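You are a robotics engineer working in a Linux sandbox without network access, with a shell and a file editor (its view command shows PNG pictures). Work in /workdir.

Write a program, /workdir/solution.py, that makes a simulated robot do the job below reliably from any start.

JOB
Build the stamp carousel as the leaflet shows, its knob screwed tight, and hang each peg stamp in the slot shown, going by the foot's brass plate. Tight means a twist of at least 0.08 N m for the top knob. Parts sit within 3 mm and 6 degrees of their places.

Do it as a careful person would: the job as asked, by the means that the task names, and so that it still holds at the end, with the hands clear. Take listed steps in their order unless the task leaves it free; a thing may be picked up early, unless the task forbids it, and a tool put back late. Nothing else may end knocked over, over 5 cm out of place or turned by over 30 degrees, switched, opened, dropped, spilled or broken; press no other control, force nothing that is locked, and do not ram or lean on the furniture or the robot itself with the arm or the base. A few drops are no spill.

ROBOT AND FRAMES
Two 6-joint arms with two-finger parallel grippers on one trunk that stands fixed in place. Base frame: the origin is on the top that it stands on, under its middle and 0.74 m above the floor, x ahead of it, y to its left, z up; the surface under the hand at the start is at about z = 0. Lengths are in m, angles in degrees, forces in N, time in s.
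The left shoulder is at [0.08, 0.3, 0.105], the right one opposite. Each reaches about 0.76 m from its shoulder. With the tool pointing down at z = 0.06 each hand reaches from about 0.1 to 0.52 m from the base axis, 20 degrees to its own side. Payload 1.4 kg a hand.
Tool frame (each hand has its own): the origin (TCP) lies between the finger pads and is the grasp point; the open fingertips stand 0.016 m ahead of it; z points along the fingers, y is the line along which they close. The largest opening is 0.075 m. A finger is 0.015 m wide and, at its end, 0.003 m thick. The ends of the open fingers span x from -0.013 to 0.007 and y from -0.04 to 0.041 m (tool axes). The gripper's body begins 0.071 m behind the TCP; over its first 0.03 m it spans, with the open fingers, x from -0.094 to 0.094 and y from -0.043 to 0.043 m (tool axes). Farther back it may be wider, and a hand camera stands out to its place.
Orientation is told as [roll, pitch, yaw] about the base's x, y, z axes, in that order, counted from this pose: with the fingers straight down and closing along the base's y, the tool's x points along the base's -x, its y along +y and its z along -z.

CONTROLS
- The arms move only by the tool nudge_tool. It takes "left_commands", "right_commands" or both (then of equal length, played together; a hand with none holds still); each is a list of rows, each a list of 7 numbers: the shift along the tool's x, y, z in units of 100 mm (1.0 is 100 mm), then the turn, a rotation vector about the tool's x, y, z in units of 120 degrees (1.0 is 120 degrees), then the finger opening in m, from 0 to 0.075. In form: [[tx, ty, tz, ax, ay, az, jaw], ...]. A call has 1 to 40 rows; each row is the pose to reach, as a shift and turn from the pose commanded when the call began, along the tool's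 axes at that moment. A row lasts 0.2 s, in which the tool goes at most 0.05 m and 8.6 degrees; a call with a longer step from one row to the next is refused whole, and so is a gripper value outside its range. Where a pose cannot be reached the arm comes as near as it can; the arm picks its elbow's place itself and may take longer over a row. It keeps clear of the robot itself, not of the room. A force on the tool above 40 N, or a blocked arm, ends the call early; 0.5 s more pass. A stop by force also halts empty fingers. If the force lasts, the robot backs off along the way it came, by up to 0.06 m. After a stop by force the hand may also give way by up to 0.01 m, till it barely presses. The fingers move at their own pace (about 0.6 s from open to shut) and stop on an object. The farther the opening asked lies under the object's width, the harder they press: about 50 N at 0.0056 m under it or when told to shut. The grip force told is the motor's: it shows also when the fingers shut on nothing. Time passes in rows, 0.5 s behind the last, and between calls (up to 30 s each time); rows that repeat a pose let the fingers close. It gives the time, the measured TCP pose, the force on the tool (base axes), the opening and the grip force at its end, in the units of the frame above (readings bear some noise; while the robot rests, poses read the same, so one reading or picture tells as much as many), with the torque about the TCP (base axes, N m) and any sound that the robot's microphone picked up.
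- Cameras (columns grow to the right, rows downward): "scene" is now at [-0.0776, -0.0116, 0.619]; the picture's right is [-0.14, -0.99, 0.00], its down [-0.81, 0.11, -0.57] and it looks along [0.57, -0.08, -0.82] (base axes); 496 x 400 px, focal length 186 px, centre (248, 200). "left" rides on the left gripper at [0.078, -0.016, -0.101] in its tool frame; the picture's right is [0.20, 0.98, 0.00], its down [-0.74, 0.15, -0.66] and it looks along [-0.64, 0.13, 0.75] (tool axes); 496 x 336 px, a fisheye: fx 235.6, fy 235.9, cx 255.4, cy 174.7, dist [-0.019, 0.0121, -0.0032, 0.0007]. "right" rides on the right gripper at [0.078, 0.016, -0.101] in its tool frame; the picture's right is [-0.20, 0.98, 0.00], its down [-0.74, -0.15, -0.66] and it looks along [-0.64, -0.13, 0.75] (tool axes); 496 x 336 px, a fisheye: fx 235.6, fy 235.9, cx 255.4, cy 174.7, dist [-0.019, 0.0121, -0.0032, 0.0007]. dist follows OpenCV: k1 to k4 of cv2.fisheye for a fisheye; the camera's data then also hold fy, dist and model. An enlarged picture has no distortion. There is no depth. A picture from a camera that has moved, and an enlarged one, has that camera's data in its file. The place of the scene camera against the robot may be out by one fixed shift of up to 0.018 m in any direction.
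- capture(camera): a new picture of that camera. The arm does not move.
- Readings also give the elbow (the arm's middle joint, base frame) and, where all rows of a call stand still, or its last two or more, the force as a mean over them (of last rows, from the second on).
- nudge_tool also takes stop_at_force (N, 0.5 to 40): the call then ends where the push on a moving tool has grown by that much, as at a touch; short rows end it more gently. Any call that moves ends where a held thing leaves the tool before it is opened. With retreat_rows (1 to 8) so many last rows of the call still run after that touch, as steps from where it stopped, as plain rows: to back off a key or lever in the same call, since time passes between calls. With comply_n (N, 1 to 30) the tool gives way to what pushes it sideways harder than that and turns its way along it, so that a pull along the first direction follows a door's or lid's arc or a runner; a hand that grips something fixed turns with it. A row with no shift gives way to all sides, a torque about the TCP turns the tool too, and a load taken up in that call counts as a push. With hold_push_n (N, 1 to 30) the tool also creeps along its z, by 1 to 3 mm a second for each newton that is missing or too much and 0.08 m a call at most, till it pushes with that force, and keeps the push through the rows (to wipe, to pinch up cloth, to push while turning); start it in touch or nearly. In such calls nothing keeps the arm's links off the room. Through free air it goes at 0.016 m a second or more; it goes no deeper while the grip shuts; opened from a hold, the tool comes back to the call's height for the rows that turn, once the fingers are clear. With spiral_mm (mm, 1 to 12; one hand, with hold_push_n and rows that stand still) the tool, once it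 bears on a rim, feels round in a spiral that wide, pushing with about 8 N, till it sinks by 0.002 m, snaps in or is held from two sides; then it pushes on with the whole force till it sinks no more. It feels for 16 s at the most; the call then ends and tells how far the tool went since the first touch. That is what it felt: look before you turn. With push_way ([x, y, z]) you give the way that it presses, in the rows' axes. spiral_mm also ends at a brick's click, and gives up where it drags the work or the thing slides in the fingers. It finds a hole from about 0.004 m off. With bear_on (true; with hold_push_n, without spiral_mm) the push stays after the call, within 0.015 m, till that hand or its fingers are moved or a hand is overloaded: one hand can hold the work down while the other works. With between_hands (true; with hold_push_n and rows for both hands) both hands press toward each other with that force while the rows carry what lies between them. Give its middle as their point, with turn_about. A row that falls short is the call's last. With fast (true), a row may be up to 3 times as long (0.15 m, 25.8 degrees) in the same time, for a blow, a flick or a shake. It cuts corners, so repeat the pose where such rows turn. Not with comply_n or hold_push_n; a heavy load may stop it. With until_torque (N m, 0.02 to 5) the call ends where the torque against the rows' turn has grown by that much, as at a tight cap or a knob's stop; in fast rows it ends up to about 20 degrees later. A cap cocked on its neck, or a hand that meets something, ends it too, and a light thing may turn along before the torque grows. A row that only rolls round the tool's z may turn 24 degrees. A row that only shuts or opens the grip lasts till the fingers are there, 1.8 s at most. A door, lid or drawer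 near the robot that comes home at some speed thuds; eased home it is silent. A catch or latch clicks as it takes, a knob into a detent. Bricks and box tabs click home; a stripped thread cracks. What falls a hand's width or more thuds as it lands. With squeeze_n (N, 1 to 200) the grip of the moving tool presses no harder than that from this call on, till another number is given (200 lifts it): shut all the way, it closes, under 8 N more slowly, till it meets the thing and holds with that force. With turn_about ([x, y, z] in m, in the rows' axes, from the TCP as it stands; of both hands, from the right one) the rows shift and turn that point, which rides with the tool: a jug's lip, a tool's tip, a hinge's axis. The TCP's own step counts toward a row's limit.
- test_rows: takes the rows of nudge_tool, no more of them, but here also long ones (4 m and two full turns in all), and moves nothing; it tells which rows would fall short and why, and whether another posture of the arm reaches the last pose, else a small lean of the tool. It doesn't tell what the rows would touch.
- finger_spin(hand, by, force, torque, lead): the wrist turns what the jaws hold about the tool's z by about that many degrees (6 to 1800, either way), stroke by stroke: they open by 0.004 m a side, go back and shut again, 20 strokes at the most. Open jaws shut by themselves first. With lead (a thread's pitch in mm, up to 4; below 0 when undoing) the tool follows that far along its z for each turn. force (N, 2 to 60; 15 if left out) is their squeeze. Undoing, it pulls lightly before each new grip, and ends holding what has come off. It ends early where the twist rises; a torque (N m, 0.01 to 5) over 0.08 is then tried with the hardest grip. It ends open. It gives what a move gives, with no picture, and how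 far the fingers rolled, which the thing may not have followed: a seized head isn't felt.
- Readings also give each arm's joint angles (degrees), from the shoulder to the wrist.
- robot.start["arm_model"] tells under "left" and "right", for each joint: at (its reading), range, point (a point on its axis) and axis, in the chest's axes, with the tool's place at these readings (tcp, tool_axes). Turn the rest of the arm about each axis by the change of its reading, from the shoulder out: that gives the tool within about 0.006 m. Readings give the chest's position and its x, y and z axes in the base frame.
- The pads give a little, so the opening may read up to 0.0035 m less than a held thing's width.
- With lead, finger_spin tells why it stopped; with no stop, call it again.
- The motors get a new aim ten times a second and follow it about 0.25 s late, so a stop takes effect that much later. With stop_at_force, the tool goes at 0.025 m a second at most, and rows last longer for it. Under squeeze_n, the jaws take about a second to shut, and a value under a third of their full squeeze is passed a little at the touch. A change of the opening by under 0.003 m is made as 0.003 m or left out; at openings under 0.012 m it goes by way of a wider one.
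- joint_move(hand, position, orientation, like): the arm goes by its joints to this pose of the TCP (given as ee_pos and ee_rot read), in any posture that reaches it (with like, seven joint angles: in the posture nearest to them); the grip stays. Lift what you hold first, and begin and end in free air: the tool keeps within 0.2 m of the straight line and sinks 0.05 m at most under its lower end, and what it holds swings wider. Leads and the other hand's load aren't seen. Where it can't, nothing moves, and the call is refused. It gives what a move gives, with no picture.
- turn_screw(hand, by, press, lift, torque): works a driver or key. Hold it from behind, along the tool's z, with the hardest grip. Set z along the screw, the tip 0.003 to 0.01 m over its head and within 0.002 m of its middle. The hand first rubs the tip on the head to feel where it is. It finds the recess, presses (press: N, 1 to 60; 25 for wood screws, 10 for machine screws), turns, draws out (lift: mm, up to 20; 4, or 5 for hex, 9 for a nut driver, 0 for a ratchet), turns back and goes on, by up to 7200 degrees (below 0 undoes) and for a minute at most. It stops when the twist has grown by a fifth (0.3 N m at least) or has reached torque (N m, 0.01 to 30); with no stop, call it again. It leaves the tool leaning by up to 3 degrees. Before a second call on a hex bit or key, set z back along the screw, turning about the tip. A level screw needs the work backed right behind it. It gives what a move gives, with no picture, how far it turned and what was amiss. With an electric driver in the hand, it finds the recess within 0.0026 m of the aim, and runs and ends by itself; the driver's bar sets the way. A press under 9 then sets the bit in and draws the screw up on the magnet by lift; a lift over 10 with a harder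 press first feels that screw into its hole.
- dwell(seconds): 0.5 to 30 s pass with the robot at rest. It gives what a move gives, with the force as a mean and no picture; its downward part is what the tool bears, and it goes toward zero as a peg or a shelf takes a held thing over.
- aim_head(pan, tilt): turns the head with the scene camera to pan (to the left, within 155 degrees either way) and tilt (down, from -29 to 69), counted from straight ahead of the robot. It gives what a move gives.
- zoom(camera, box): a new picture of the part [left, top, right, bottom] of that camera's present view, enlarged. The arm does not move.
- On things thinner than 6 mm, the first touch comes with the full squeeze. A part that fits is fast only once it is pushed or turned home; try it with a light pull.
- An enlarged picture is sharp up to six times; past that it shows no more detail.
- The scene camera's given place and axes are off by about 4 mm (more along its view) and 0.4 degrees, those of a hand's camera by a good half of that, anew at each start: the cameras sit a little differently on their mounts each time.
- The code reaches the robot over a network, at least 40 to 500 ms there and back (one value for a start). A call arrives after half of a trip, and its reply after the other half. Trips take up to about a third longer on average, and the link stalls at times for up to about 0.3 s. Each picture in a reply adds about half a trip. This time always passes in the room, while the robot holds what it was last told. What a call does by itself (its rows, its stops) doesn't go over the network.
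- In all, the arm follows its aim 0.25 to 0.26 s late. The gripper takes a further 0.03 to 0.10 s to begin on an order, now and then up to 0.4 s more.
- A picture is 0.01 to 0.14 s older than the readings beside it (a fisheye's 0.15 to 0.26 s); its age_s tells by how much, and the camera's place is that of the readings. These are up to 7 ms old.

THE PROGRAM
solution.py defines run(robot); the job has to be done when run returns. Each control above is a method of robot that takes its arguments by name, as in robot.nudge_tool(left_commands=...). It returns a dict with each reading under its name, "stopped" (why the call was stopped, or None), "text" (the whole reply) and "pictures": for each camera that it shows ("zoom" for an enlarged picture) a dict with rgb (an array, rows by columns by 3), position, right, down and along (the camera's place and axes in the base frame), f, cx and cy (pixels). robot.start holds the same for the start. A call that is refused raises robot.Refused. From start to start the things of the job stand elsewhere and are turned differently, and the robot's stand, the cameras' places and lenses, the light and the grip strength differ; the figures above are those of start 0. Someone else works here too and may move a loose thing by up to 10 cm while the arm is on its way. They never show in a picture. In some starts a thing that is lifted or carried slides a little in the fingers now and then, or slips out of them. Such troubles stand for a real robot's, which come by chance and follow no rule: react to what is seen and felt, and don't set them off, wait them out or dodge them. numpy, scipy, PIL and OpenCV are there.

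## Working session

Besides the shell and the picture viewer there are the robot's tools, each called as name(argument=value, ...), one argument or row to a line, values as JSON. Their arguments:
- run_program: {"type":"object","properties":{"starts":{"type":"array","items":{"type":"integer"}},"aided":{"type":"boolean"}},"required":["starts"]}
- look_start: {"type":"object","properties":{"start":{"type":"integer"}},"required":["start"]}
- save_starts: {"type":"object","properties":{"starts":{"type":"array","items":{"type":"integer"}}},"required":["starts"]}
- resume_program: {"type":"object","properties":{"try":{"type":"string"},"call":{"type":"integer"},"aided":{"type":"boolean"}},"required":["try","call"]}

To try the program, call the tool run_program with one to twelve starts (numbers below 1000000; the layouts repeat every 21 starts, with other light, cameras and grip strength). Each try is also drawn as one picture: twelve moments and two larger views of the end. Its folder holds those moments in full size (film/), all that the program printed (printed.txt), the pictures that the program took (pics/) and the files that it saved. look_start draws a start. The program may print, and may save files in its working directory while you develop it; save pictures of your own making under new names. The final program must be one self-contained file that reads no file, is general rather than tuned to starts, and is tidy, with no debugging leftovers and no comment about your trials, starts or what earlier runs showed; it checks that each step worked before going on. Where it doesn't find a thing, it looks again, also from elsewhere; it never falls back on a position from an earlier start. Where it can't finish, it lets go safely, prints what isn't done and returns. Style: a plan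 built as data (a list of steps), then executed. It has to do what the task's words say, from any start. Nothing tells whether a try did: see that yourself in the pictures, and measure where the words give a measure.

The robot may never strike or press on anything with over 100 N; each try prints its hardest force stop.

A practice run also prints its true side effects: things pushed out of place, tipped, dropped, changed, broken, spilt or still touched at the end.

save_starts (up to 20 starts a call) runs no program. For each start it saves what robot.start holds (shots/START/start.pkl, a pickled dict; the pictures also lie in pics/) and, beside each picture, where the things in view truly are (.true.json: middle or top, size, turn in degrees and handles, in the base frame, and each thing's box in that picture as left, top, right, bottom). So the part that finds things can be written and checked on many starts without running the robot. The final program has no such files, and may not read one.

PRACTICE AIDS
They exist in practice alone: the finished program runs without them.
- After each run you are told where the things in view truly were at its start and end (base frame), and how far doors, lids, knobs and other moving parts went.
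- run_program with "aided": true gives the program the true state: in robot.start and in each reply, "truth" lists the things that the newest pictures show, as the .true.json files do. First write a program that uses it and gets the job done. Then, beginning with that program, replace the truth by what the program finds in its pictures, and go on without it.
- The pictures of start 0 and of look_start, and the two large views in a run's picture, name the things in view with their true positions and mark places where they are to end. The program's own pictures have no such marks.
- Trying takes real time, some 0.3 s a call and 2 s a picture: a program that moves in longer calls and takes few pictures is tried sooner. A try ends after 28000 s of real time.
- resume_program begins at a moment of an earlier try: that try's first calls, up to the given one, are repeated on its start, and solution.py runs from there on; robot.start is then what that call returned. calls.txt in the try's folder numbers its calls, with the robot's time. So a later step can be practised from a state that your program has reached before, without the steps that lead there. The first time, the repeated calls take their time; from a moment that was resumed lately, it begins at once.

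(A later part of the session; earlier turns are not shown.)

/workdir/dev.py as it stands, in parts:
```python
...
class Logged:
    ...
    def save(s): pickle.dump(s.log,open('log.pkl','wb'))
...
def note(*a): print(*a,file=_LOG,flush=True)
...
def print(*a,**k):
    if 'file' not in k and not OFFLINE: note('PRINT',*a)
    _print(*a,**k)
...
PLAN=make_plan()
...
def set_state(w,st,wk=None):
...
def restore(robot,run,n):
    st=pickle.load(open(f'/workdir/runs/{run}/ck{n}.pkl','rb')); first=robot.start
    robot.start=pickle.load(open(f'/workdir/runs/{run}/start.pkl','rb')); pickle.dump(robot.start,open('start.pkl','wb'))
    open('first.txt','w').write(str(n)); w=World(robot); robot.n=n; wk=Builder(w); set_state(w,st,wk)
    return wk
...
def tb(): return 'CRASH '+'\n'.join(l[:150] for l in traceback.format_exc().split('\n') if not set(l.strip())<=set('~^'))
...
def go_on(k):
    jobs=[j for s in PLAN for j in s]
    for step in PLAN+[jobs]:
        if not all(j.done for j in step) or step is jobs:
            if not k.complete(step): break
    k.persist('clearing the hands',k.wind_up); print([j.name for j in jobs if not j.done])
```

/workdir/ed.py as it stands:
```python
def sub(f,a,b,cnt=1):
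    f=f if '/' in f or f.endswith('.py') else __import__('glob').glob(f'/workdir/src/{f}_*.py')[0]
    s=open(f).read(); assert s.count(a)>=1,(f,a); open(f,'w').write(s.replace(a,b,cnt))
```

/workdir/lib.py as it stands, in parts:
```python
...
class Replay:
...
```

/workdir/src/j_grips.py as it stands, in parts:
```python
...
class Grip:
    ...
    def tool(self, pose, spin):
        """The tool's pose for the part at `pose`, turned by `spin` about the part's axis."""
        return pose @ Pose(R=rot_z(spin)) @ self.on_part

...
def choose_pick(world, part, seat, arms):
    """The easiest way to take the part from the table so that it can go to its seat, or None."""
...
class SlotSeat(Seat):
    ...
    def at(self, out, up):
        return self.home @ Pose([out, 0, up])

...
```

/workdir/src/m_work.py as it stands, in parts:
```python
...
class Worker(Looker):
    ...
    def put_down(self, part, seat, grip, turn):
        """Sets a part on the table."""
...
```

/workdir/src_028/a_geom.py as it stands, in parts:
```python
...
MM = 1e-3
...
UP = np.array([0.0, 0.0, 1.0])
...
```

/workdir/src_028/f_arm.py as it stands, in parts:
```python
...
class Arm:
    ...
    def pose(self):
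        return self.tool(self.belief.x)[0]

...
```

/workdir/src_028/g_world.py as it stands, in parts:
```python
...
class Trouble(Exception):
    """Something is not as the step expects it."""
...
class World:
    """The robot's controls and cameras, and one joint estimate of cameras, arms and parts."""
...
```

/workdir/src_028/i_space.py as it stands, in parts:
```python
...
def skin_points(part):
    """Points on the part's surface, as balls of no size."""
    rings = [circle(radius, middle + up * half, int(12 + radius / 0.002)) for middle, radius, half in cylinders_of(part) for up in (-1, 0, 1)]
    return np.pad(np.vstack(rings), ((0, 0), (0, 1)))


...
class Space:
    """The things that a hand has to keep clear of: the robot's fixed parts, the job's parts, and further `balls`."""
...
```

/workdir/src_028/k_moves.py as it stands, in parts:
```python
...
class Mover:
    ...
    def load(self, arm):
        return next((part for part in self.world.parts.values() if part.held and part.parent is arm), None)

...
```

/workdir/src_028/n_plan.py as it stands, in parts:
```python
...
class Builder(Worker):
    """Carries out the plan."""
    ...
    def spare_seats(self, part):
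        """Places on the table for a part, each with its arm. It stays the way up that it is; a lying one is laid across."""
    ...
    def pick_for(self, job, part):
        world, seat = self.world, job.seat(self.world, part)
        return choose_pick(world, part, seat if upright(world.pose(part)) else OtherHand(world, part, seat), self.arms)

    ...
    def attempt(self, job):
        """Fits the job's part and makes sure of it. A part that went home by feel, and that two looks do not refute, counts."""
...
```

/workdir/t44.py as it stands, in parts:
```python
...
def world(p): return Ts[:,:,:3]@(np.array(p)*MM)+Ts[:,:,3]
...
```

```bash
cd /workdir && cat src/a_geom.py src/c_view.py src/e_belief.py; cat build.py
```

```text
from contextlib import contextmanager
from itertools import product

import cv2
import numpy as np
from scipy.spatial.distance import cdist
from scipy.spatial.transform import Rotation

MM = 1e-3
DEG = np.pi / 180
UP = np.array([0.0, 0.0, 1.0])


# ---------------------------------------------------------------- geometry

def vec(*values):
    return np.array(values, float)


def norm(v):
    return float(np.linalg.norm(v))


def unit(v):
    return v / max(norm(v), 1e-12)


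def skew(v):
    return np.array([[0, -v[2], v[1]], [v[2], 0, -v[0]], [-v[1], v[0], 0]])


def rot(v):
    """Rotation matrix of a rotation vector."""
    return cv2.Rodrigues(np.asarray(v, float))[0]


def rotvec(R):
    return Rotation.from_matrix(R).as_rotvec()


def rot_x(a):
    c, s = np.cos(a), np.sin(a)
    return np.array([[1, 0, 0], [0, c, -s], [0, s, c]])


def rot_y(a):
    c, s = np.cos(a), np.sin(a)
    return np.array([[c, 0, s], [0, 1, 0], [-s, 0, c]])


def rot_z(a):
    c, s = np.cos(a), np.sin(a)
    return np.array([[c, -s, 0], [s, c, 0], [0, 0, 1]])


def level(angle):
    """Horizontal unit vector at this azimuth."""
    return vec(np.cos(angle), np.sin(angle), 0)


def azimuth(v):
    return float(np.arctan2(v[1], v[0]))


def wrap(angle, period=2 * np.pi):
    return (angle + period / 2) % period - period / 2


def angle_between(a, b):
    return float(np.arctan2(norm(np.cross(a, b)), a @ b))


def turn_onto(a, b):
    """The least rotation that takes direction a to direction b."""
    return rot(unit(np.cross(a, b)) * angle_between(a, b))


def orthonormal(R):
    u, _, vt = np.linalg.svd(R)
    return u @ vt


class Pose:
    """A rigid placement: x -> R x + p."""

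    def __init__(self, p=(0, 0, 0), R=None):
        self.p = np.array(p, float)
        self.R = np.eye(3) if R is None else R

    def __matmul__(self, other):
        return Pose(self.R @ other.p + self.p, self.R @ other.R)

    def __call__(self, points):
        return np.asarray(points) @ self.R.T + self.p

    def inverse(self):
        return Pose(-self.R.T @ self.p, self.R.T)

    def shifted(self, by):
        return Pose(self.p + by, self.R)

    def nudged(self, twist):
        """Shifted by twist[:3] and turned about its own origin by twist[3:], in the parent's axes."""
        return Pose(self.p + twist[:3], rot(twist[3:]) @ self.R)

    def twist_to(self, other):
        return np.r_[other.p - self.p, rotvec(other.R @ self.R.T)]

    @property
    def axis(self):
        return self.R[:, 2]


def upright(pose):
    return pose.axis[2] > 0.9


# ---------------------------------------------------------------- pictures and outlines

class View:
    """One picture with its lens. `stated` is the camera's pose as the robot reports it."""

    def __init__(self, picture):
        self.rgb = np.asarray(picture['rgb'])
        self.height, self.width = self.rgb.shape[:2]
        axes = np.array([picture['right'], picture['down'], picture['along']], float).T
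        self.stated = Pose(picture['position'], orthonormal(axes))
        self.f = vec(picture['f'], picture.get('fy', picture['f']))
        self.dist = picture['dist'] if picture.get('model') == 'fisheye' else None
        self.centre = vec(picture['cx'], picture['cy']) - 0.5
        x, y = (np.maximum(self.centre, vec(self.width, self.height) - self.centre) + 40) / self.f if self.dist is None else (2.6, 2.6)
        self.planes = np.array([unit(vec(*plane)) for plane in ((1, 0, x), (-1, 0, x), (0, 1, y), (0, -1, y))])

    def project(self, X):
        """Pixels of points given in the camera's frame."""
        X = np.asarray(X)
        if self.dist is None:
            return X[..., :2] / np.maximum(X[..., 2:], 1e-3) * self.f + self.centre
        r = np.maximum(np.hypot(X[..., 0], X[..., 1]), 1e-9)
        t = np.minimum(np.arctan2(r, X[..., 2]), 1.6)
        k, t2 = self.dist, t * t
        bent = t * (1 + t2 * (k[0] + t2 * (k[1] + t2 * (k[2] + t2 * k[3]))))
        return X[..., :2] * (bent / r)[..., None] * self.f + self.centre

    def polygon(self, X):
        """A polygon in the camera's frame as a contour for drawing, in eighths of a pixel."""
        if self.dist is not None:
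            rays = X / np.linalg.norm(X, axis=1, keepdims=True)
            X = (rays[:, None] + np.arange(0, 1, 0.125)[:, None] * (np.roll(rays, -1, 0) - rays)[:, None]).reshape(-1, 3)
        return np.round(self.project(X) * 8).astype(np.int32)

    def shows(self, uv, border=2):
        inside = ((uv[..., 0] > border) & (uv[..., 0] < self.width - 1 - border)
                  & (uv[..., 1] > border) & (uv[..., 1] < self.height - 1 - border))
        if self.dist is not None:
            inside &= np.linalg.norm(uv - self.centre, axis=-1) < 250
        return inside


def sample(image, uv):
    """The image's values at these pixels (any leading shape)."""
    flat = uv.reshape(-1, 2).astype(np.float32)
    count = len(flat)
    flat = np.vstack([flat, np.zeros((-count % 256 or 256, 2), np.float32)]).reshape(-1, 256, 2)
    values = cv2.remap(image, flat, None, cv2.INTER_LINEAR, borderMode=cv2.BORDER_REPLICATE)
    return values.reshape(-1, *image.shape[2:])[:count].reshape(uv.shape[:-1] + image.shape[2:])


def clipped(X, planes):
    """The part of a closed polygon that lies within these planes through the origin."""
    for plane in planes:
        depth = X @ plane
        if len(X) and depth.min() < 0:
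            after = np.roll(depth, -1)
            cuts = (depth < 0) != (after < 0)
            crossing = X + (depth / np.where(cuts, depth - after, 1))[:, None] * (np.roll(X, -1, 0) - X)
            X = np.stack([X, crossing], 1)[np.c_[depth >= 0, cuts]]
    return X


class Outline:
    """A piece as the camera sees it: samples along its silhouette, the area that it covers, and its depth along rays."""

    def __init__(self, piece, in_camera, view):
        self.piece, self.pose, self.valid = piece, in_camera, False
        self.distance = norm(in_camera(piece.centre))
        if (view.planes @ in_camera(piece.centre)).min() < -piece.radius:
            return
        start, end = self.silhouette(in_camera.inverse().p)
        areas = [piece.points - share * piece.thickness * UP for share in (0, 0.5, 1)] if piece.thickness else [start]
        self.faces = [view.polygon(X) for X in (clipped(in_camera(area), view.planes) for area in areas) if len(X) > 2]
        if not self.faces:
            return
        self.low, self.high = np.vstack(self.faces).min(0) / 8, np.vstack(self.faces).max(0) / 8
        self.spread_samples(in_camera(start), in_camera(end), view)
        if piece.kind == 'plate':
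            self.free &= ~self.covers(self.uv + 2.5 * self.normal, view)
        self.valid = True

    def silhouette(self, eye):
        """Starts and ends of the edges that bound the piece, clockwise as seen from the eye."""
        piece = self.piece
        if piece.facing < 0 and eye[2] > piece.centre[2] + 20 * piece.half_height:
            return piece.points[:0], piece.points[:0]
        if piece.kind == 'hull':
            nearest = piece.centre + np.clip(eye[2] - piece.centre[2], -piece.half_height, piece.half_height) * UP
            ahead = (piece.points - eye) @ turn_onto(UP, nearest - eye)
            flat = (ahead[:, :2] / ahead[:, 2:].clip(1e-4)).astype(np.float32)
            start = piece.points[cv2.convexHull(flat, returnPoints=False)[:, 0]]
            return start, np.roll(start, -1, 0)
        start, end = piece.points.copy(), np.roll(piece.points, -1, 0)
        if piece.kind == 'rim':
            return (start[:-1], end[:-1]) if np.cross(start - eye, end - eye).sum(0) @ (piece.centre - eye) > 0 else (end[:-1], start[:-1])
        above = eye[2] > piece.points[0, 2] - piece.thickness / 2
        if piece.kind == 'mark' and piece.facing > 0 and not above:
            return start[:0], end[:0]
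        lower = (np.sum(np.cross(end - start, UP) * (eye - start), 1) > 0) == above
        start[lower, 2] -= piece.thickness
        end[lower, 2] -= piece.thickness
        return (end, start) if above else (start, end)

    def spread_samples(self, start, end, view):
        """Evenly spaced samples on the stretches of these edges that are in view, with their outward normals."""
        d0, d1 = start @ view.planes.T, end @ view.planes.T
        cut = d0 / np.where(d0 == d1, 1e-12, d0 - d1)
        first, last = np.where(d0 < 0, np.where(d1 < 0, 1, cut), 0).max(1), np.where(d1 < 0, np.where(d0 < 0, 0, cut), 1).min(1)
        way = end - start
        a, b = start + first[:, None] * way, start + last[:, None] * way
        length = np.linalg.norm(view.project(b) - view.project(a), axis=1) * (last > first)
        total = np.r_[0, np.cumsum(length)]
        count = int(np.clip(total[-1] / 4, 12, 260 if self.piece.kind == 'plate' else 110))
        at = (np.arange(count) + 0.5) * total[-1] / count
        edge = np.clip(np.searchsorted(total, at) - 1, 0, len(length) - 1)
        share = (at - total[edge]) / np.maximum(length[edge], 1e-9)
        near, far = share * np.linalg.norm(a[edge], axis=1), (1 - share) * np.linalg.norm(b[edge], axis=1)
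        self.X = a[edge] + (near / (near + far))[:, None] * (b - a)[edge]
        self.uv = view.project(self.X)
        tangent = view.project(self.X + 1e-3 * way[edge]) - self.uv
        self.normal = np.c_[tangent[:, 1], -tangent[:, 0]] / np.linalg.norm(tangent, axis=1, keepdims=True).clip(1e-12)
        self.spacing = total[-1] / count
        self.glossy = (self.X - self.pose.p) @ self.pose.axis > self.piece.crown
        self.free = view.shows(self.uv, 4) & (total[-1] > 0)

    def covers(self, uv, view, grow=0):
        """Which of these pixels lie within the outline."""
        hit = np.all((uv >= self.low - grow) & (uv <= self.high + grow), axis=1)
        if hit.any():
            mask = self.mask(view, grow)
            ij = np.clip(np.round(uv[hit]).astype(int), 0, [view.width - 1, view.height - 1])
            hit[hit] = mask[ij[:, 1], ij[:, 0]] > 0
        return hit

    def mask(self, view, grow=0):
        mask = np.zeros((view.height, view.width), np.uint8)
        for face in self.faces:
            cv2.fillPoly(mask, [face], 1, shift=3)
        if grow:
            cv2.polylines(mask, self.faces, True, int(grow > 0), int(2 * abs(grow) + 1), shift=3)
        return mask

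    def encloses(self, X):
        """Which of these points lie within a round piece."""
        offset = self.pose.inverse()(X) - self.piece.centre
        return (np.abs(offset[:, 2]) < self.piece.half_height) & (np.hypot(offset[:, 0], offset[:, 1]) < self.piece.points[:, 0].max())

    def depth(self, rays):
        """How far along these unit rays the piece lies."""
        centre, axis = self.pose(self.piece.centre), self.pose.axis
        slope = rays @ axis
        if self.piece.radius > 0.04 and self.piece.half_height < 0.01:
            return np.clip((centre @ axis) / np.where(np.abs(slope) < 1e-3, 1e-3, slope),
                           self.distance - self.piece.radius, self.distance + self.piece.radius)
        along = (slope * (rays @ centre) - centre @ axis) / np.maximum(1 - slope ** 2, 1e-3)
        return rays @ centre + slope * np.clip(along, -self.piece.half_height, self.piece.half_height)


def outlines(view, camera, bodies):
    """Outlines of bodies {name: (shape, pose)}, each with `free` telling which samples are in sight and against another colour."""
    found = []
    to_camera = camera.inverse()
    for name, (shape, pose) in bodies.items():
        for piece in shape:
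            outline = Outline(piece, to_camera @ pose, view)
            if outline.valid:
                outline.name = name
                found.append(outline)
    uv = np.vstack([o.uv + 1.5 * o.normal for o in found] or [np.zeros((0, 2))])
    X = np.vstack([o.X for o in found] or [np.zeros((0, 3))])
    distance = np.linalg.norm(X, axis=1)
    owner = np.concatenate([np.full(len(o.uv), k) for k, o in enumerate(found)] or [[]])
    body = np.array([o.name for o in found])[owner.astype(int)] if found else owner
    is_mark = np.array([o.piece.kind == 'mark' for o in found], bool)[owner.astype(int)]
    material = np.array([o.piece.material for o in found])[owner.astype(int)] if found else owner
    hidden, nearest_alike, nearest_wheel = np.zeros(len(uv), bool), np.full(len(uv), np.inf), np.full(len(uv), 10.0)
    for k, other in enumerate(found):
        if other.piece.kind in ('mark', 'rim'):
            continue
        robot = other.piece.material == 'robot'
        hit = other.covers(uv, view, grow=int(1 + 0.002 * view.f[0] / other.distance) if robot else 1) & (owner != k)
        if hit.any():
            depth, slack = other.depth(X[hit] / distance[hit, None]), 0.012 * (is_mark[hit] & (body[hit] == other.name))
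            hidden[hit] |= (depth < distance[hit] - slack) | robot | (material[hit] == 'steel') & other.encloses(X[hit])
            nearest_alike[hit] = np.minimum(nearest_alike[hit], np.where(material[hit] == other.piece.material, depth, np.inf))
            if other.piece.kind == 'plate':
                nearest_wheel[hit] = np.minimum(nearest_wheel[hit], depth)
    hidden |= nearest_alike <= nearest_wheel
    for k, outline in enumerate(found):
        if outline.piece.kind != 'rim':
            outline.free &= ~hidden[owner == k]
    return found


# ---------------------------------------------------------------- estimation

def covariance(sigma):
    """A list of standard deviations as a covariance matrix; a matrix stays as it is."""
    sigma = np.asarray(sigma, float)
    return sigma if sigma.ndim == 2 else np.diag(sigma ** 2)


class Belief:
    """Named blocks of unknowns with one joint Gaussian."""

    def __init__(self):
        self.x, self.P, self.at = np.zeros(0), np.zeros((0, 0)), {}

    def reset(self, name, sigma, value=0.0):
        """Starts a block anew, independent of all else."""
        if name not in self.at:
            self.at[name] = slice(len(self.x), len(self.x) + len(sigma))
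            self.x, self.P = np.pad(self.x, (0, len(sigma))), np.pad(self.P, (0, len(sigma)))
        at = self.at[name]
        self.x[at], self.P[at], self.P[:, at] = value, 0.0, 0.0
        self.P[at, at] = covariance(sigma)

    def loosened(self, sigmas):
        """The covariance with more doubt in these blocks, given as {name: sigma}."""
        P = self.P.copy()
        for name, sigma in sigmas.items():
            P[self.at[name], self.at[name]] += covariance(sigma)
        return P

    def loosen(self, name, sigma):
        self.P = self.loosened({name: sigma})

    def fade(self, name, share, sigma):
        """Keeps only this share of what is known of a block whose lasting spread is `sigma`."""
        at = self.at[name]
        self.x[at] *= share
        self.P[at] *= share
        self.P[:, at] *= share
        self.loosen(name, np.asarray(sigma) * np.sqrt(1 - share ** 2))


def conditioned(x, P, H, g):
    """Mean and covariance after evidence with information H and pull g, both taken at x."""
    used = np.flatnonzero(np.abs(H).sum(0) > 0)
    if not len(used):
        return x, P
    H = H[np.ix_(used, used)]
    gain = np.linalg.solve((np.eye(len(used)) + H @ P[np.ix_(used, used)]).T, P[:, used].T).T
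    P = P - gain @ H @ P[used]
    return x + gain @ g[used], (P + P.T) / 2


class Tally:
    """How many samples of a body's outline a picture confirms, contradicts and leaves in doubt.

    `share` is that of the samples with an edge, `likeness` that of those whose edge also has the right colour.
    """

    def __init__(self, found=0.0, against=0.0, vague=0.0, coloured=0.0):
        self.found, self.against, self.count = found, against, found + against + vague
        self.share, self.likeness = found / max(self.count, 1e-9), coloured / max(self.count, 1e-9)


class Trace:
    """The outline samples of one body in one picture, and how they move with the unknowns."""

    def __init__(self, view, name, pieces, camera, camera_slopes, pose, pose_slopes):
        self.name, self.pieces = name, pieces
        self.uv, self.normal, X, self.glossy = (np.concatenate([getattr(o, key)[o.free] for o in pieces]) for key in ('uv', 'normal', 'X', 'glossy'))
        self.material = np.concatenate([[o.piece.material] * o.free.sum() for o in pieces])
        self.weight = np.concatenate([np.full(o.free.sum(), min(1.0, o.spacing / 6)) for o in pieces])
        scale = view.f[0] / np.linalg.norm(X, axis=1)
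        roughness = np.concatenate([np.full(o.free.sum(), o.piece.roughness) for o in pieces])
        self.blur, self.depth = np.maximum(1.0, roughness * scale), np.maximum(2.5, 2.2 * MM * scale)
        swell = np.maximum(0.25, SWELL_DOUBT * scale)
        self.swellings = np.array([swell * (self.material == material) for material in set(self.material)] + [8 * swell * self.glossy]).T
        lens = np.stack([(view.project(X + 1e-6 * e) - self.uv) / 1e-6 for e in np.eye(3)], -1) @ camera.R.T
        arm = camera(X) - pose.p
        self.flow = np.concatenate([lens, np.cross(arm[:, None], lens)], -1)
        self.J = np.einsum('ni,nij->nj', self.normal, self.flow)
        carried = camera_slopes.copy()
        carried[:3] -= skew(pose.p - camera.p) @ camera_slopes[3:]
        self.A = pose_slopes - carried

    def spread(self, P):
        """Root mean square doubt of the samples' places, in pixels."""
        flow = self.flow.reshape(-1, 6)
        return float(np.sqrt(max(np.mean(np.sum(flow @ (self.A @ P @ self.A.T) * flow, 1)), 0)))

    def search(self, image, reach):
        self.offset, self.merit, self.alien = np.zeros((len(self.uv), 3)), np.zeros((len(self.uv), 3)), np.zeros(len(self.uv), bool)
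        inside = sample(image, self.uv - self.depth[:, None] * self.normal)
        for material in set(self.material):
            mine = self.material == material
            self.offset[mine], self.merit[mine] = edge_candidates(image, self.uv[mine], self.normal[mine], material, reach, self.depth[mine])
            self.alien[mine] = likeness(inside[mine], material) < (0 if material == 'steel' else 0.03)
        self.alien &= ~self.glossy

    def tally(self):
        found = self.support > 0.15
        vague = np.where((self.material == 'steel') | self.glossy, 0.15, 0.5)
        coloured = found & (self.merit.max(1) > 0.3)
        return Tally(*(self.weight @ kind for kind in (found, ~found & self.alien, vague * (~found & ~self.alien), coloured)))

    def evidence(self, step, blur):
        """Information and pull on the unknowns from the edges near the outline moved by `step`."""
        miss, blur = self.offset - (self.J @ (self.A @ step))[:, None], np.maximum(self.blur, blur)
        fit = self.merit * np.exp(-0.5 * (miss / blur[:, None]) ** 2)
        self.support = fit.max(1)
        share = fit / (fit.sum(1, keepdims=True) + 0.08)
        weight = share.sum(1)
        target = (share * self.offset).sum(1) / np.maximum(weight, 1e-9)
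        weight = weight * self.weight / (0.55 * blur) ** 2
        J = np.c_[self.J, self.swellings]
        H, g = J.T @ (weight[:, None] * J), J.T @ (weight * target)
        kept = np.linalg.inv(np.eye(len(H)) + H * np.r_[MODEL_DOUBT ** 2, np.ones(len(H) - 6)])
        H, g = (kept @ H)[:6, :6], (kept @ g)[:6]
        return self.A.T @ ((H + H.T) / 2) @ self.A, self.A.T @ g


# What a single picture cannot settle about one body: its shift and turn, and a swelling of its outline.
MODEL_DOUBT, SWELL_DOUBT = np.repeat([0.12 * MM, 0.2 * DEG], 3), 0.1 * MM


def coarse_search(image, traces, P):
    """Tries the widest ways in which the outlines may be off. Gives the best step and the doubt that is left."""
    picks = [np.unique(np.linspace(0, len(t.uv) - 1, int(np.clip(t.weight.sum(), 6, 900 / max(len(traces), 6)))).astype(int)) for t in traces]
    flow = np.concatenate([t.flow[k] @ t.A for t, k in zip(traces, picks)])
    uv, normal, material = (np.concatenate([getattr(t, key)[k] for t, k in zip(traces, picks)]) for key in ('uv', 'normal', 'material'))
    used = np.flatnonzero(np.abs(flow).sum((0, 1)) > 0)
    flow, step = flow[:, :, used], np.zeros(len(P))
    for _ in range(5):
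        values, vectors = np.linalg.eigh(P[np.ix_(used, used)])
        root = vectors * np.sqrt(np.maximum(values, 0))
        _, size, ways = np.linalg.svd(flow.reshape(-1, len(used)) @ root / np.sqrt(len(uv)), full_matrices=False)
        if size[0] < 2.5:
            break
        pitch = max(2.0, (np.prod(np.maximum(6 * size[:3], 3)) / 2500) ** (1 / 3), 6 * size[0] / 36)
        axes = [np.arange(-int(3 * s / pitch), int(3 * s / pitch) + 1) * pitch / max(s, 1e-9) for s in size[:3]]
        grid = np.stack(np.meshgrid(*axes), -1).reshape(-1, len(axes))
        grid = grid[np.sum(grid ** 2, 1) < 3.2 ** 2]
        modes = root @ ways[:len(axes)].T
        places = uv + flow @ step[used] + np.einsum('nik,hk->hni', flow @ modes, grid)
        score = -0.25 * np.sum(grid ** 2, 1)
        for kind in set(material):
            mine = material == kind
            across = max(2.0, 0.7 * pitch) * normal[mine]
            merit = edge_merit(sample(image, places[:, mine] - across), sample(image, places[:, mine] + across), kind)
            score += merit.sum(1) * (0.4 if kind in ('steel', 'grey', 'hole') else 1.0)
        reading = np.zeros((len(axes), len(P)))
        reading[:, used] = np.linalg.pinv(root).T.dot(ways[:len(axes)].T).T
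        step = step + P @ reading.T @ grid[score.argmax()]
        P = conditioned(step, P, reading.T @ (((size[:3] / (0.6 * pitch)) ** 2)[:, None] * reading), np.zeros(len(P)))[1]
    return step, P


def fit_picture(x0, P0, view, image, camera_of, bodies_of, measured, aligned=False):
    """Fits the outlines of the `measured` bodies to a picture; `aligned` ones need no wide search.

    camera_of(x) gives the camera's pose and slopes; bodies_of(x) gives {name: (shape, pose, slopes)}.
    Returns the new mean and covariance, and a tally for each body in sight.
    """
    def traces_at(x):
        camera, camera_slopes = camera_of(x)
        bodies = bodies_of(x)
        seen = outlines(view, camera, {name: body[:2] for name, body in bodies.items()})
        traces = []
        for name in measured:
            pieces = [o for o in seen if o.name == name and o.free.any()]
            if sum(o.free.sum() for o in pieces) >= 8:
                traces.append(Trace(view, name, pieces, camera, camera_slopes, *bodies[name][1:]))
        return traces

    x, P, doubt = x0, P0, P0
    traces = traces_at(x)
    if not aligned and any(t.spread(P) > 2.5 for t in traces):
        step, doubt = coarse_search(image, traces, P)
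        x = x + step
        traces = traces_at(x)
    for widest, blurs in ((14, (1.0, 0.7, 0.5, 0.35, 0.25)), (5, (0.5, 0.35, 0.25)), (3, (0.3, 0.0, 0.0)))[aligned:]:
        if not traces:
            return x0, P0, {}
        reach = [int(min(3 * t.spread(doubt) + 2, widest - 1) + min(np.median(t.blur) ** 1.5, 2 * np.median(t.blur))) for t in traces]
        for trace, r in zip(traces, reach):
            trace.search(image, r)
        found = x
        for share in blurs:
            parts = [t.evidence(found - x, 0.6 * r * share) for t, r in zip(traces, reach)]
            H, g = sum(p[0] for p in parts), sum(p[1] for p in parts)
            found, P = conditioned(x0, P0, H, g + H @ (x - x0))
        x, last = found, traces
        if widest > 3:
            traces = traces_at(x)
    return x, P, {t.name: t.tally() for t in last}


import sys,glob
src=[open(f).read().strip('\n') for f in sorted(glob.glob('/workdir/src/*.py'))]
extra=[open(f).read() for f in sys.argv[1:]]
open('/workdir/solution.py','w').write('\n\n\n'.join(src+extra)+'\n')
```

```bash
cd /workdir && python3 - <<'E'
from ed import sub
sub('i','''    def screening(self, eye, point):''','''    def neighbours(self, poses, balls, within):
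        """The loose parts that come this near to the balls at any of these poses, the nearest first."""
        gaps = np.min([self.gaps(pose, balls) for pose in poses], 0)
        near = dict.fromkeys(self.owners[k] for k in np.argsort(gaps) if gaps[k] < within)
        return [part for part in near if part and part.loose and part.name != 'foot']

    def screening(self, eye, point):''')
sub('j','''        gaps = np.min([self.space.gaps(self.wheel @ self.at(self.entry * share, 5 * MM), self.skin) for share in (0, 0.5, 1)], 0)
        return [owner for owner, gap in zip(self.space.owners, gaps) if gap < 4 * MM and owner and owner.loose and owner.name != 'foot']
''','''        return self.space.neighbours([self.wheel @ self.at(self.entry * share, 5 * MM) for share in (0, 0.5, 1)], self.skin, 4 * MM)
''')
sub('n','''    def set_aside(self, part):
        """Moves a part, or puts a held one down, to a roomy place."""
''','''    def move_to_spare(self, part):
        """Moves a part, or puts a held one down, to a roomy place. Tells whether there was a way to."""
''')
sub('n','''                return self.put_down(part, seat, *choice)
        raise Trouble(f'there is no way to set {part.name} aside')
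''','''                self.put_down(part, seat, *choice)
                return True
        return False

    def set_aside(self, part):
        """Gets a part out of the way. Where the fingers find no room round it, a neighbour makes way for the next attempt."""
        if not self.move_to_spare(part):
            if part.loose:
                any(map(self.move_to_spare, Space(self.world, [part]).neighbours([self.world.pose(part)], skin_points(part), 0.03)))
            raise Trouble(f'there is no way to set {part.name} aside')
''')
E
python3 build.py dev.py; cat lib.py | head -60; cat > t61.py <<'E'
from lib import *
run,n=sys.argv[1].split(':'); R=Replay(run); w=World(R); k=Builder(w); set_state(w,pickle.load(open(f'{R.dir}/ck{n}.pkl','rb')))
p=w.parts[sys.argv[2]]; job=[j for s in PLAN for j in s if p.name in j.choices][0]
print(w.pose(p).p*1e3,w.pose(p).axis,(w.pose(p)(p.middle*UP)-w.pose(w.foot).p)*1e3)
def show(pk): return pk and (pk.grip.arm.name,'cost %.1f/%.1f'%(pk.cost,pk.crowding),'ends' if pk.grip.by_ends else 'across',pk.grip.tool(w.pose(p),pk.spin).axis,pk.way_out*1e3)
t=time.time(); print('direct',show(k.pick_for(job,p)),time.time()-t)
for arm,seat in list(k.spare_seats(p))[:4]: print(arm.name,seat.home.p*1e3,show(choose_pick(w,p,seat,[arm])))
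E
python3 t61.py 028_start33:548 white; cat runs/028_start33/*.txt | grep -i -E "white" | tail -5; ls runs/028_start33
```

```text
import os; os.environ['OMP_NUM_THREADS']='1'; os.environ['OPENBLAS_NUM_THREADS']='1'
import pickle,json,glob,sys,time
for f in sorted(glob.glob('/workdir/src/*.py')): exec(compile(open(f).read(),f,'exec'))
from mont import mont
exec(compile(open('/workdir/dev.py').read(),'dev.py','exec'))
np.set_printoptions(precision=2,suppress=True,linewidth=200)
U=np.repeat([1e3,57.3],3)
def truth(start):
    out={}
    for t in json.load(open(f'/workdir/shots/{start}/pics/000_scene.true.json'))['things']:
        n=t['name']; w=n.split()
        k='foot' if 'foot' in n else w[1] if 'collar' in n or 'sleeve' in n or 'stamp' in n else n[0]+'wheel'
        if k in('collar','sleeve'): k+='2' if k+'1' in out else '1'
        out[k]=Pose([t['centre'][0],t['centre'][1],0],rot_z((t['yaw']-90)*DEG))
    return out
class Replay:
    class Refused(Exception): pass
    def __init__(s,run):
        s.dir=f'/workdir/runs/{run}'; s.log=pickle.load(open(s.dir+'/log.pkl','rb')); s.n=0
        files=iter(sorted((f for f in glob.glob(s.dir+'/pics/*.png') if not os.path.basename(f).startswith('000_')),key=lambda f:int(os.path.basename(f).split('_')[0])))
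        s.first=int(open(s.dir+'/dev.txt').read().split()[0])-1 if 0 else 0
        s.files={(n+1,c):next(files,None) for n,e in enumerate(s.log) for c in e[2]['pictures']}
        f=s.dir+'/start.pkl'
        s.start=pickle.load(open(f if os.path.exists(f) else f'/workdir/shots/{run.split("start")[1]}/start.pkl','rb'))
    def reply(s,n):
        name,kw,r,_=s.log[n-1]; r=dict(r)
        r['pictures']={c:dict(p,rgb=cv2.imread(s.files[n,c])[:,:,::-1]) for c,p in r['pictures'].items()}
        return r
    def __getattr__(s,name):
        def g(**kw):
            s.n+=1; assert s.log[s.n-1][0]==name,(s.n,name,s.log[s.n-1][0]); return s.reply(s.n)
        return g
def overlay(w,s,scale=1,gamma=0.7,label=False):
    view=s.view; im=(255*(view.rgb[:,:,::-1]/255.)**gamma).astype('u1'); im=cv2.resize(im,None,fx=scale,fy=scale,interpolation=cv2.INTER_CUBIC)
    x=w.belief.x; seen=set()
    for o in outlines(view,w.camera(s.camera,view,x)[0],{k:b[:2] for k,b in w.bodies(s.camera,x).items()}):
        if o.piece.material=='robot' or o.piece.kind=='rim': continue
        for p in o.uv[o.free]: cv2.circle(im,tuple(np.round(((p+.5)*scale-.5)*8).astype(int)),6,(0,255,0),-1,cv2.LINE_AA,3)
        if label and o.name not in seen: cv2.putText(im,o.name,tuple((o.uv.max(0)*scale).astype(int)),0,0.5,(0,255,255),1); seen.add(o.name)
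    return im

def snapshot(run,n,_c={}):
    """World and sighting as they were just before the measure at call n."""
    if run not in _c: _c[run]=Replay(run)
    R=_c[run]; st=pickle.load(open(f'{R.dir}/m/{n:04d}.pkl','rb')); w=World(R); set_state(w,st)
    first=int(open(R.dir+'/first.txt').read()) if os.path.exists(R.dir+'/first.txt') else 0
    pic=list(R.reply(n-first)['pictures'].values())[0]
    return w,w.sighting(st['camera'],View(pic)),st['names']
def snaps(run): return sorted(int(os.path.basename(f)[:-4]) for f in glob.glob(f'/workdir/runs/{run}/m/*.pkl'))
def verdicts(w,s,names,scale=1,gamma=0.6):
    view=s.view; im=(255*(view.rgb[:,:,::-1]/255.)**gamma).astype('u1'); im=cv2.resize(im,None,fx=scale,fy=scale,interpolation=cv2.INTER_CUBIC)
    x=w.belief.x; cam,cs=w.camera(s.camera,view,x); B=w.bodies(s.camera,x); seen=outlines(view,cam,{k:b[:2] for k,b in B.items()})
    for name in names:
        ps=[o for o in seen if o.name==name and o.free.any()]
        if not ps: continue
        t=Trace(view,name,ps,cam,cs,*B[name][1:]); t.search(s.image,4); t.evidence(0*x,0)
        for p,f,a in zip(t.uv,t.support>0.15,t.alien): cv2.circle(im,tuple(np.round(((p+.5)*scale-.5)*8).astype(int)),9,(0,255,0) if f else (0,0,255) if a else (0,255,255),-1,cv2.LINE_AA,3)
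    return im
[316.93 -84.44  10.67] [ 0.96  0.26 -0.07] [ 25.3  -98.65   9.05]
direct None 0.9310958385467529
right [ 297.89 -303.07   10.58] ('right', 'cost 8.4/0.6', 'ends', array([-0.07,  0.25, -0.97]), array([0., 0., 0.]))
right [ 294.1  -257.6    10.58] ('right', 'cost 7.2/2.6', 'ends', array([-0.14,  0.51, -0.85]), array([0., 0., 0.]))
right [ 347.56 -303.04   10.58] ('right', 'cost 11.3/0.6', 'ends', array([-0.07,  0.25, -0.97]), array([0., 0., 0.]))
right [ 344.42 -257.51   10.58] ('right', 'cost 5.6/0.6', 'ends', array([-0.17,  0.65, -0.74]), array([0., 0., 0.]))
the small white stamp: there is no way to set white aside
the small white stamp: there is no way to set white aside
the small white stamp: there is no way to set white aside
the small white stamp: there is no way to set white aside
Not done: the small white stamp, the upper collar, the knob
calls.txt
ck115.pkl
ck137.pkl
ck158.pkl
ck177.pkl
ck197.pkl
ck218.pkl
ck239.pkl
ck259.pkl
ck280.pkl
ck283.pkl
ck305.pkl
ck330.pkl
ck39.pkl
ck40.pkl
ck481.pkl
ck502.pkl
ck521.pkl
ck541.pkl
ck544.pkl
ck548.pkl
ck550.pkl
ck63.pkl
ck86.pkl
dev.txt
film
film.png
log.pkl
m
pics
printed.txt
solution.py
start.pkl
```

```bash
cd /workdir && cat > exp14.py <<'E'
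def run(robot):
    robot=Logged(robot)
    try:
        k=restore(robot,'028_start33',548)
        go_on(k)
    except Exception: note(tb())
    finally: robot.save()
E
python3 build.py dev.py exp14.py
```

```text
(no output)
```

resume_program(
  try="028_start33",
  call=548,
)

```text
start 33: the program ran to its end; ended at 1714 s after 199 calls; force stops 0; side effects: none; picture: runs/029_start33/film.png
truly, at the start (base frame, m): carousel foot middle [0.31, 0.017, 0.073], turned -104.0 degrees; brass collar middle [0.466, 0.282, 0.004], turned 157.0 degrees; spindle sleeve middle [0.43, 0.189, 0.018], turned 156.0 degrees; large slotted wheel middle [0.424, -0.181, 0.009], turned -87.0 degrees; spindle sleeve middle [0.42, 0.088, 0.018], turned 177.0 degrees; small slotted wheel middle [0.214, -0.132, 0.009], turned -98.0 degrees; brass collar middle [0.383, 0.238, 0.004], turned 177.0 degrees; large red peg stamp middle [0.184, 0.113, 0.027], turned 159.0 degrees; large orange peg stamp middle [0.274, 0.181, 0.027], turned 164.0 degrees; large yellow peg stamp middle [0.158, 0.264, 0.027], turned -145.0 degrees; large green peg stamp middle [0.338, 0.126, 0.027], turned -168.0 degrees; large teal peg stamp middle [0.173, 0.047, 0.027], turned 176.0 degrees; large blue peg stamp middle [0.352, 0.189, 0.027], turned 177.0 degrees; large purple peg stamp middle [0.212, 0.192, 0.027], turned 169.0 degrees; large pink peg stamp middle [0.297, 0.294, 0.027], turned -162.0 degrees; small white peg stamp middle [0.267, -0.233, 0.024], turned -173.0 degrees
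truly, at the end (base frame, m): carousel foot middle [0.31, 0.017, 0.073], turned -104.0 degrees; brass collar middle [0.31, 0.017, 0.132], turned 93.0 degrees; large slotted wheel middle [0.311, 0.017, 0.065], turned -13.0 degrees; small slotted wheel middle [0.311, 0.017, 0.119], turned -104.0 degrees; large red peg stamp middle [0.246, 0.006, 0.053], turned -132.0 degrees; large orange peg stamp middle [0.273, -0.036, 0.053], turned 89.0 degrees; large yellow peg stamp middle [0.322, -0.047, 0.053], turned 34.0 degrees; large green peg stamp middle [0.364, -0.02, 0.053], turned -113.0 degrees; large teal peg stamp middle [0.375, 0.028, 0.053], turned -144.0 degrees; large blue peg stamp middle [0.348, 0.071, 0.053], turned 92.0 degrees; large purple peg stamp middle [0.299, 0.082, 0.053], turned 99.0 degrees; large pink peg stamp middle [0.258, 0.055, 0.053], turned 162.0 degrees; small white peg stamp middle [0.275, 0.027, 0.109], turned 17.0 degrees; small black peg stamp middle [0.301, -0.019, 0.109], turned -96.0 degrees; small grey peg stamp middle [0.347, 0.007, 0.109], turned -170.0 degrees; small brown peg stamp middle [0.32, 0.053, 0.109], turned -131.0 degrees
the small white stamp: white was hard to reach
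[]
```

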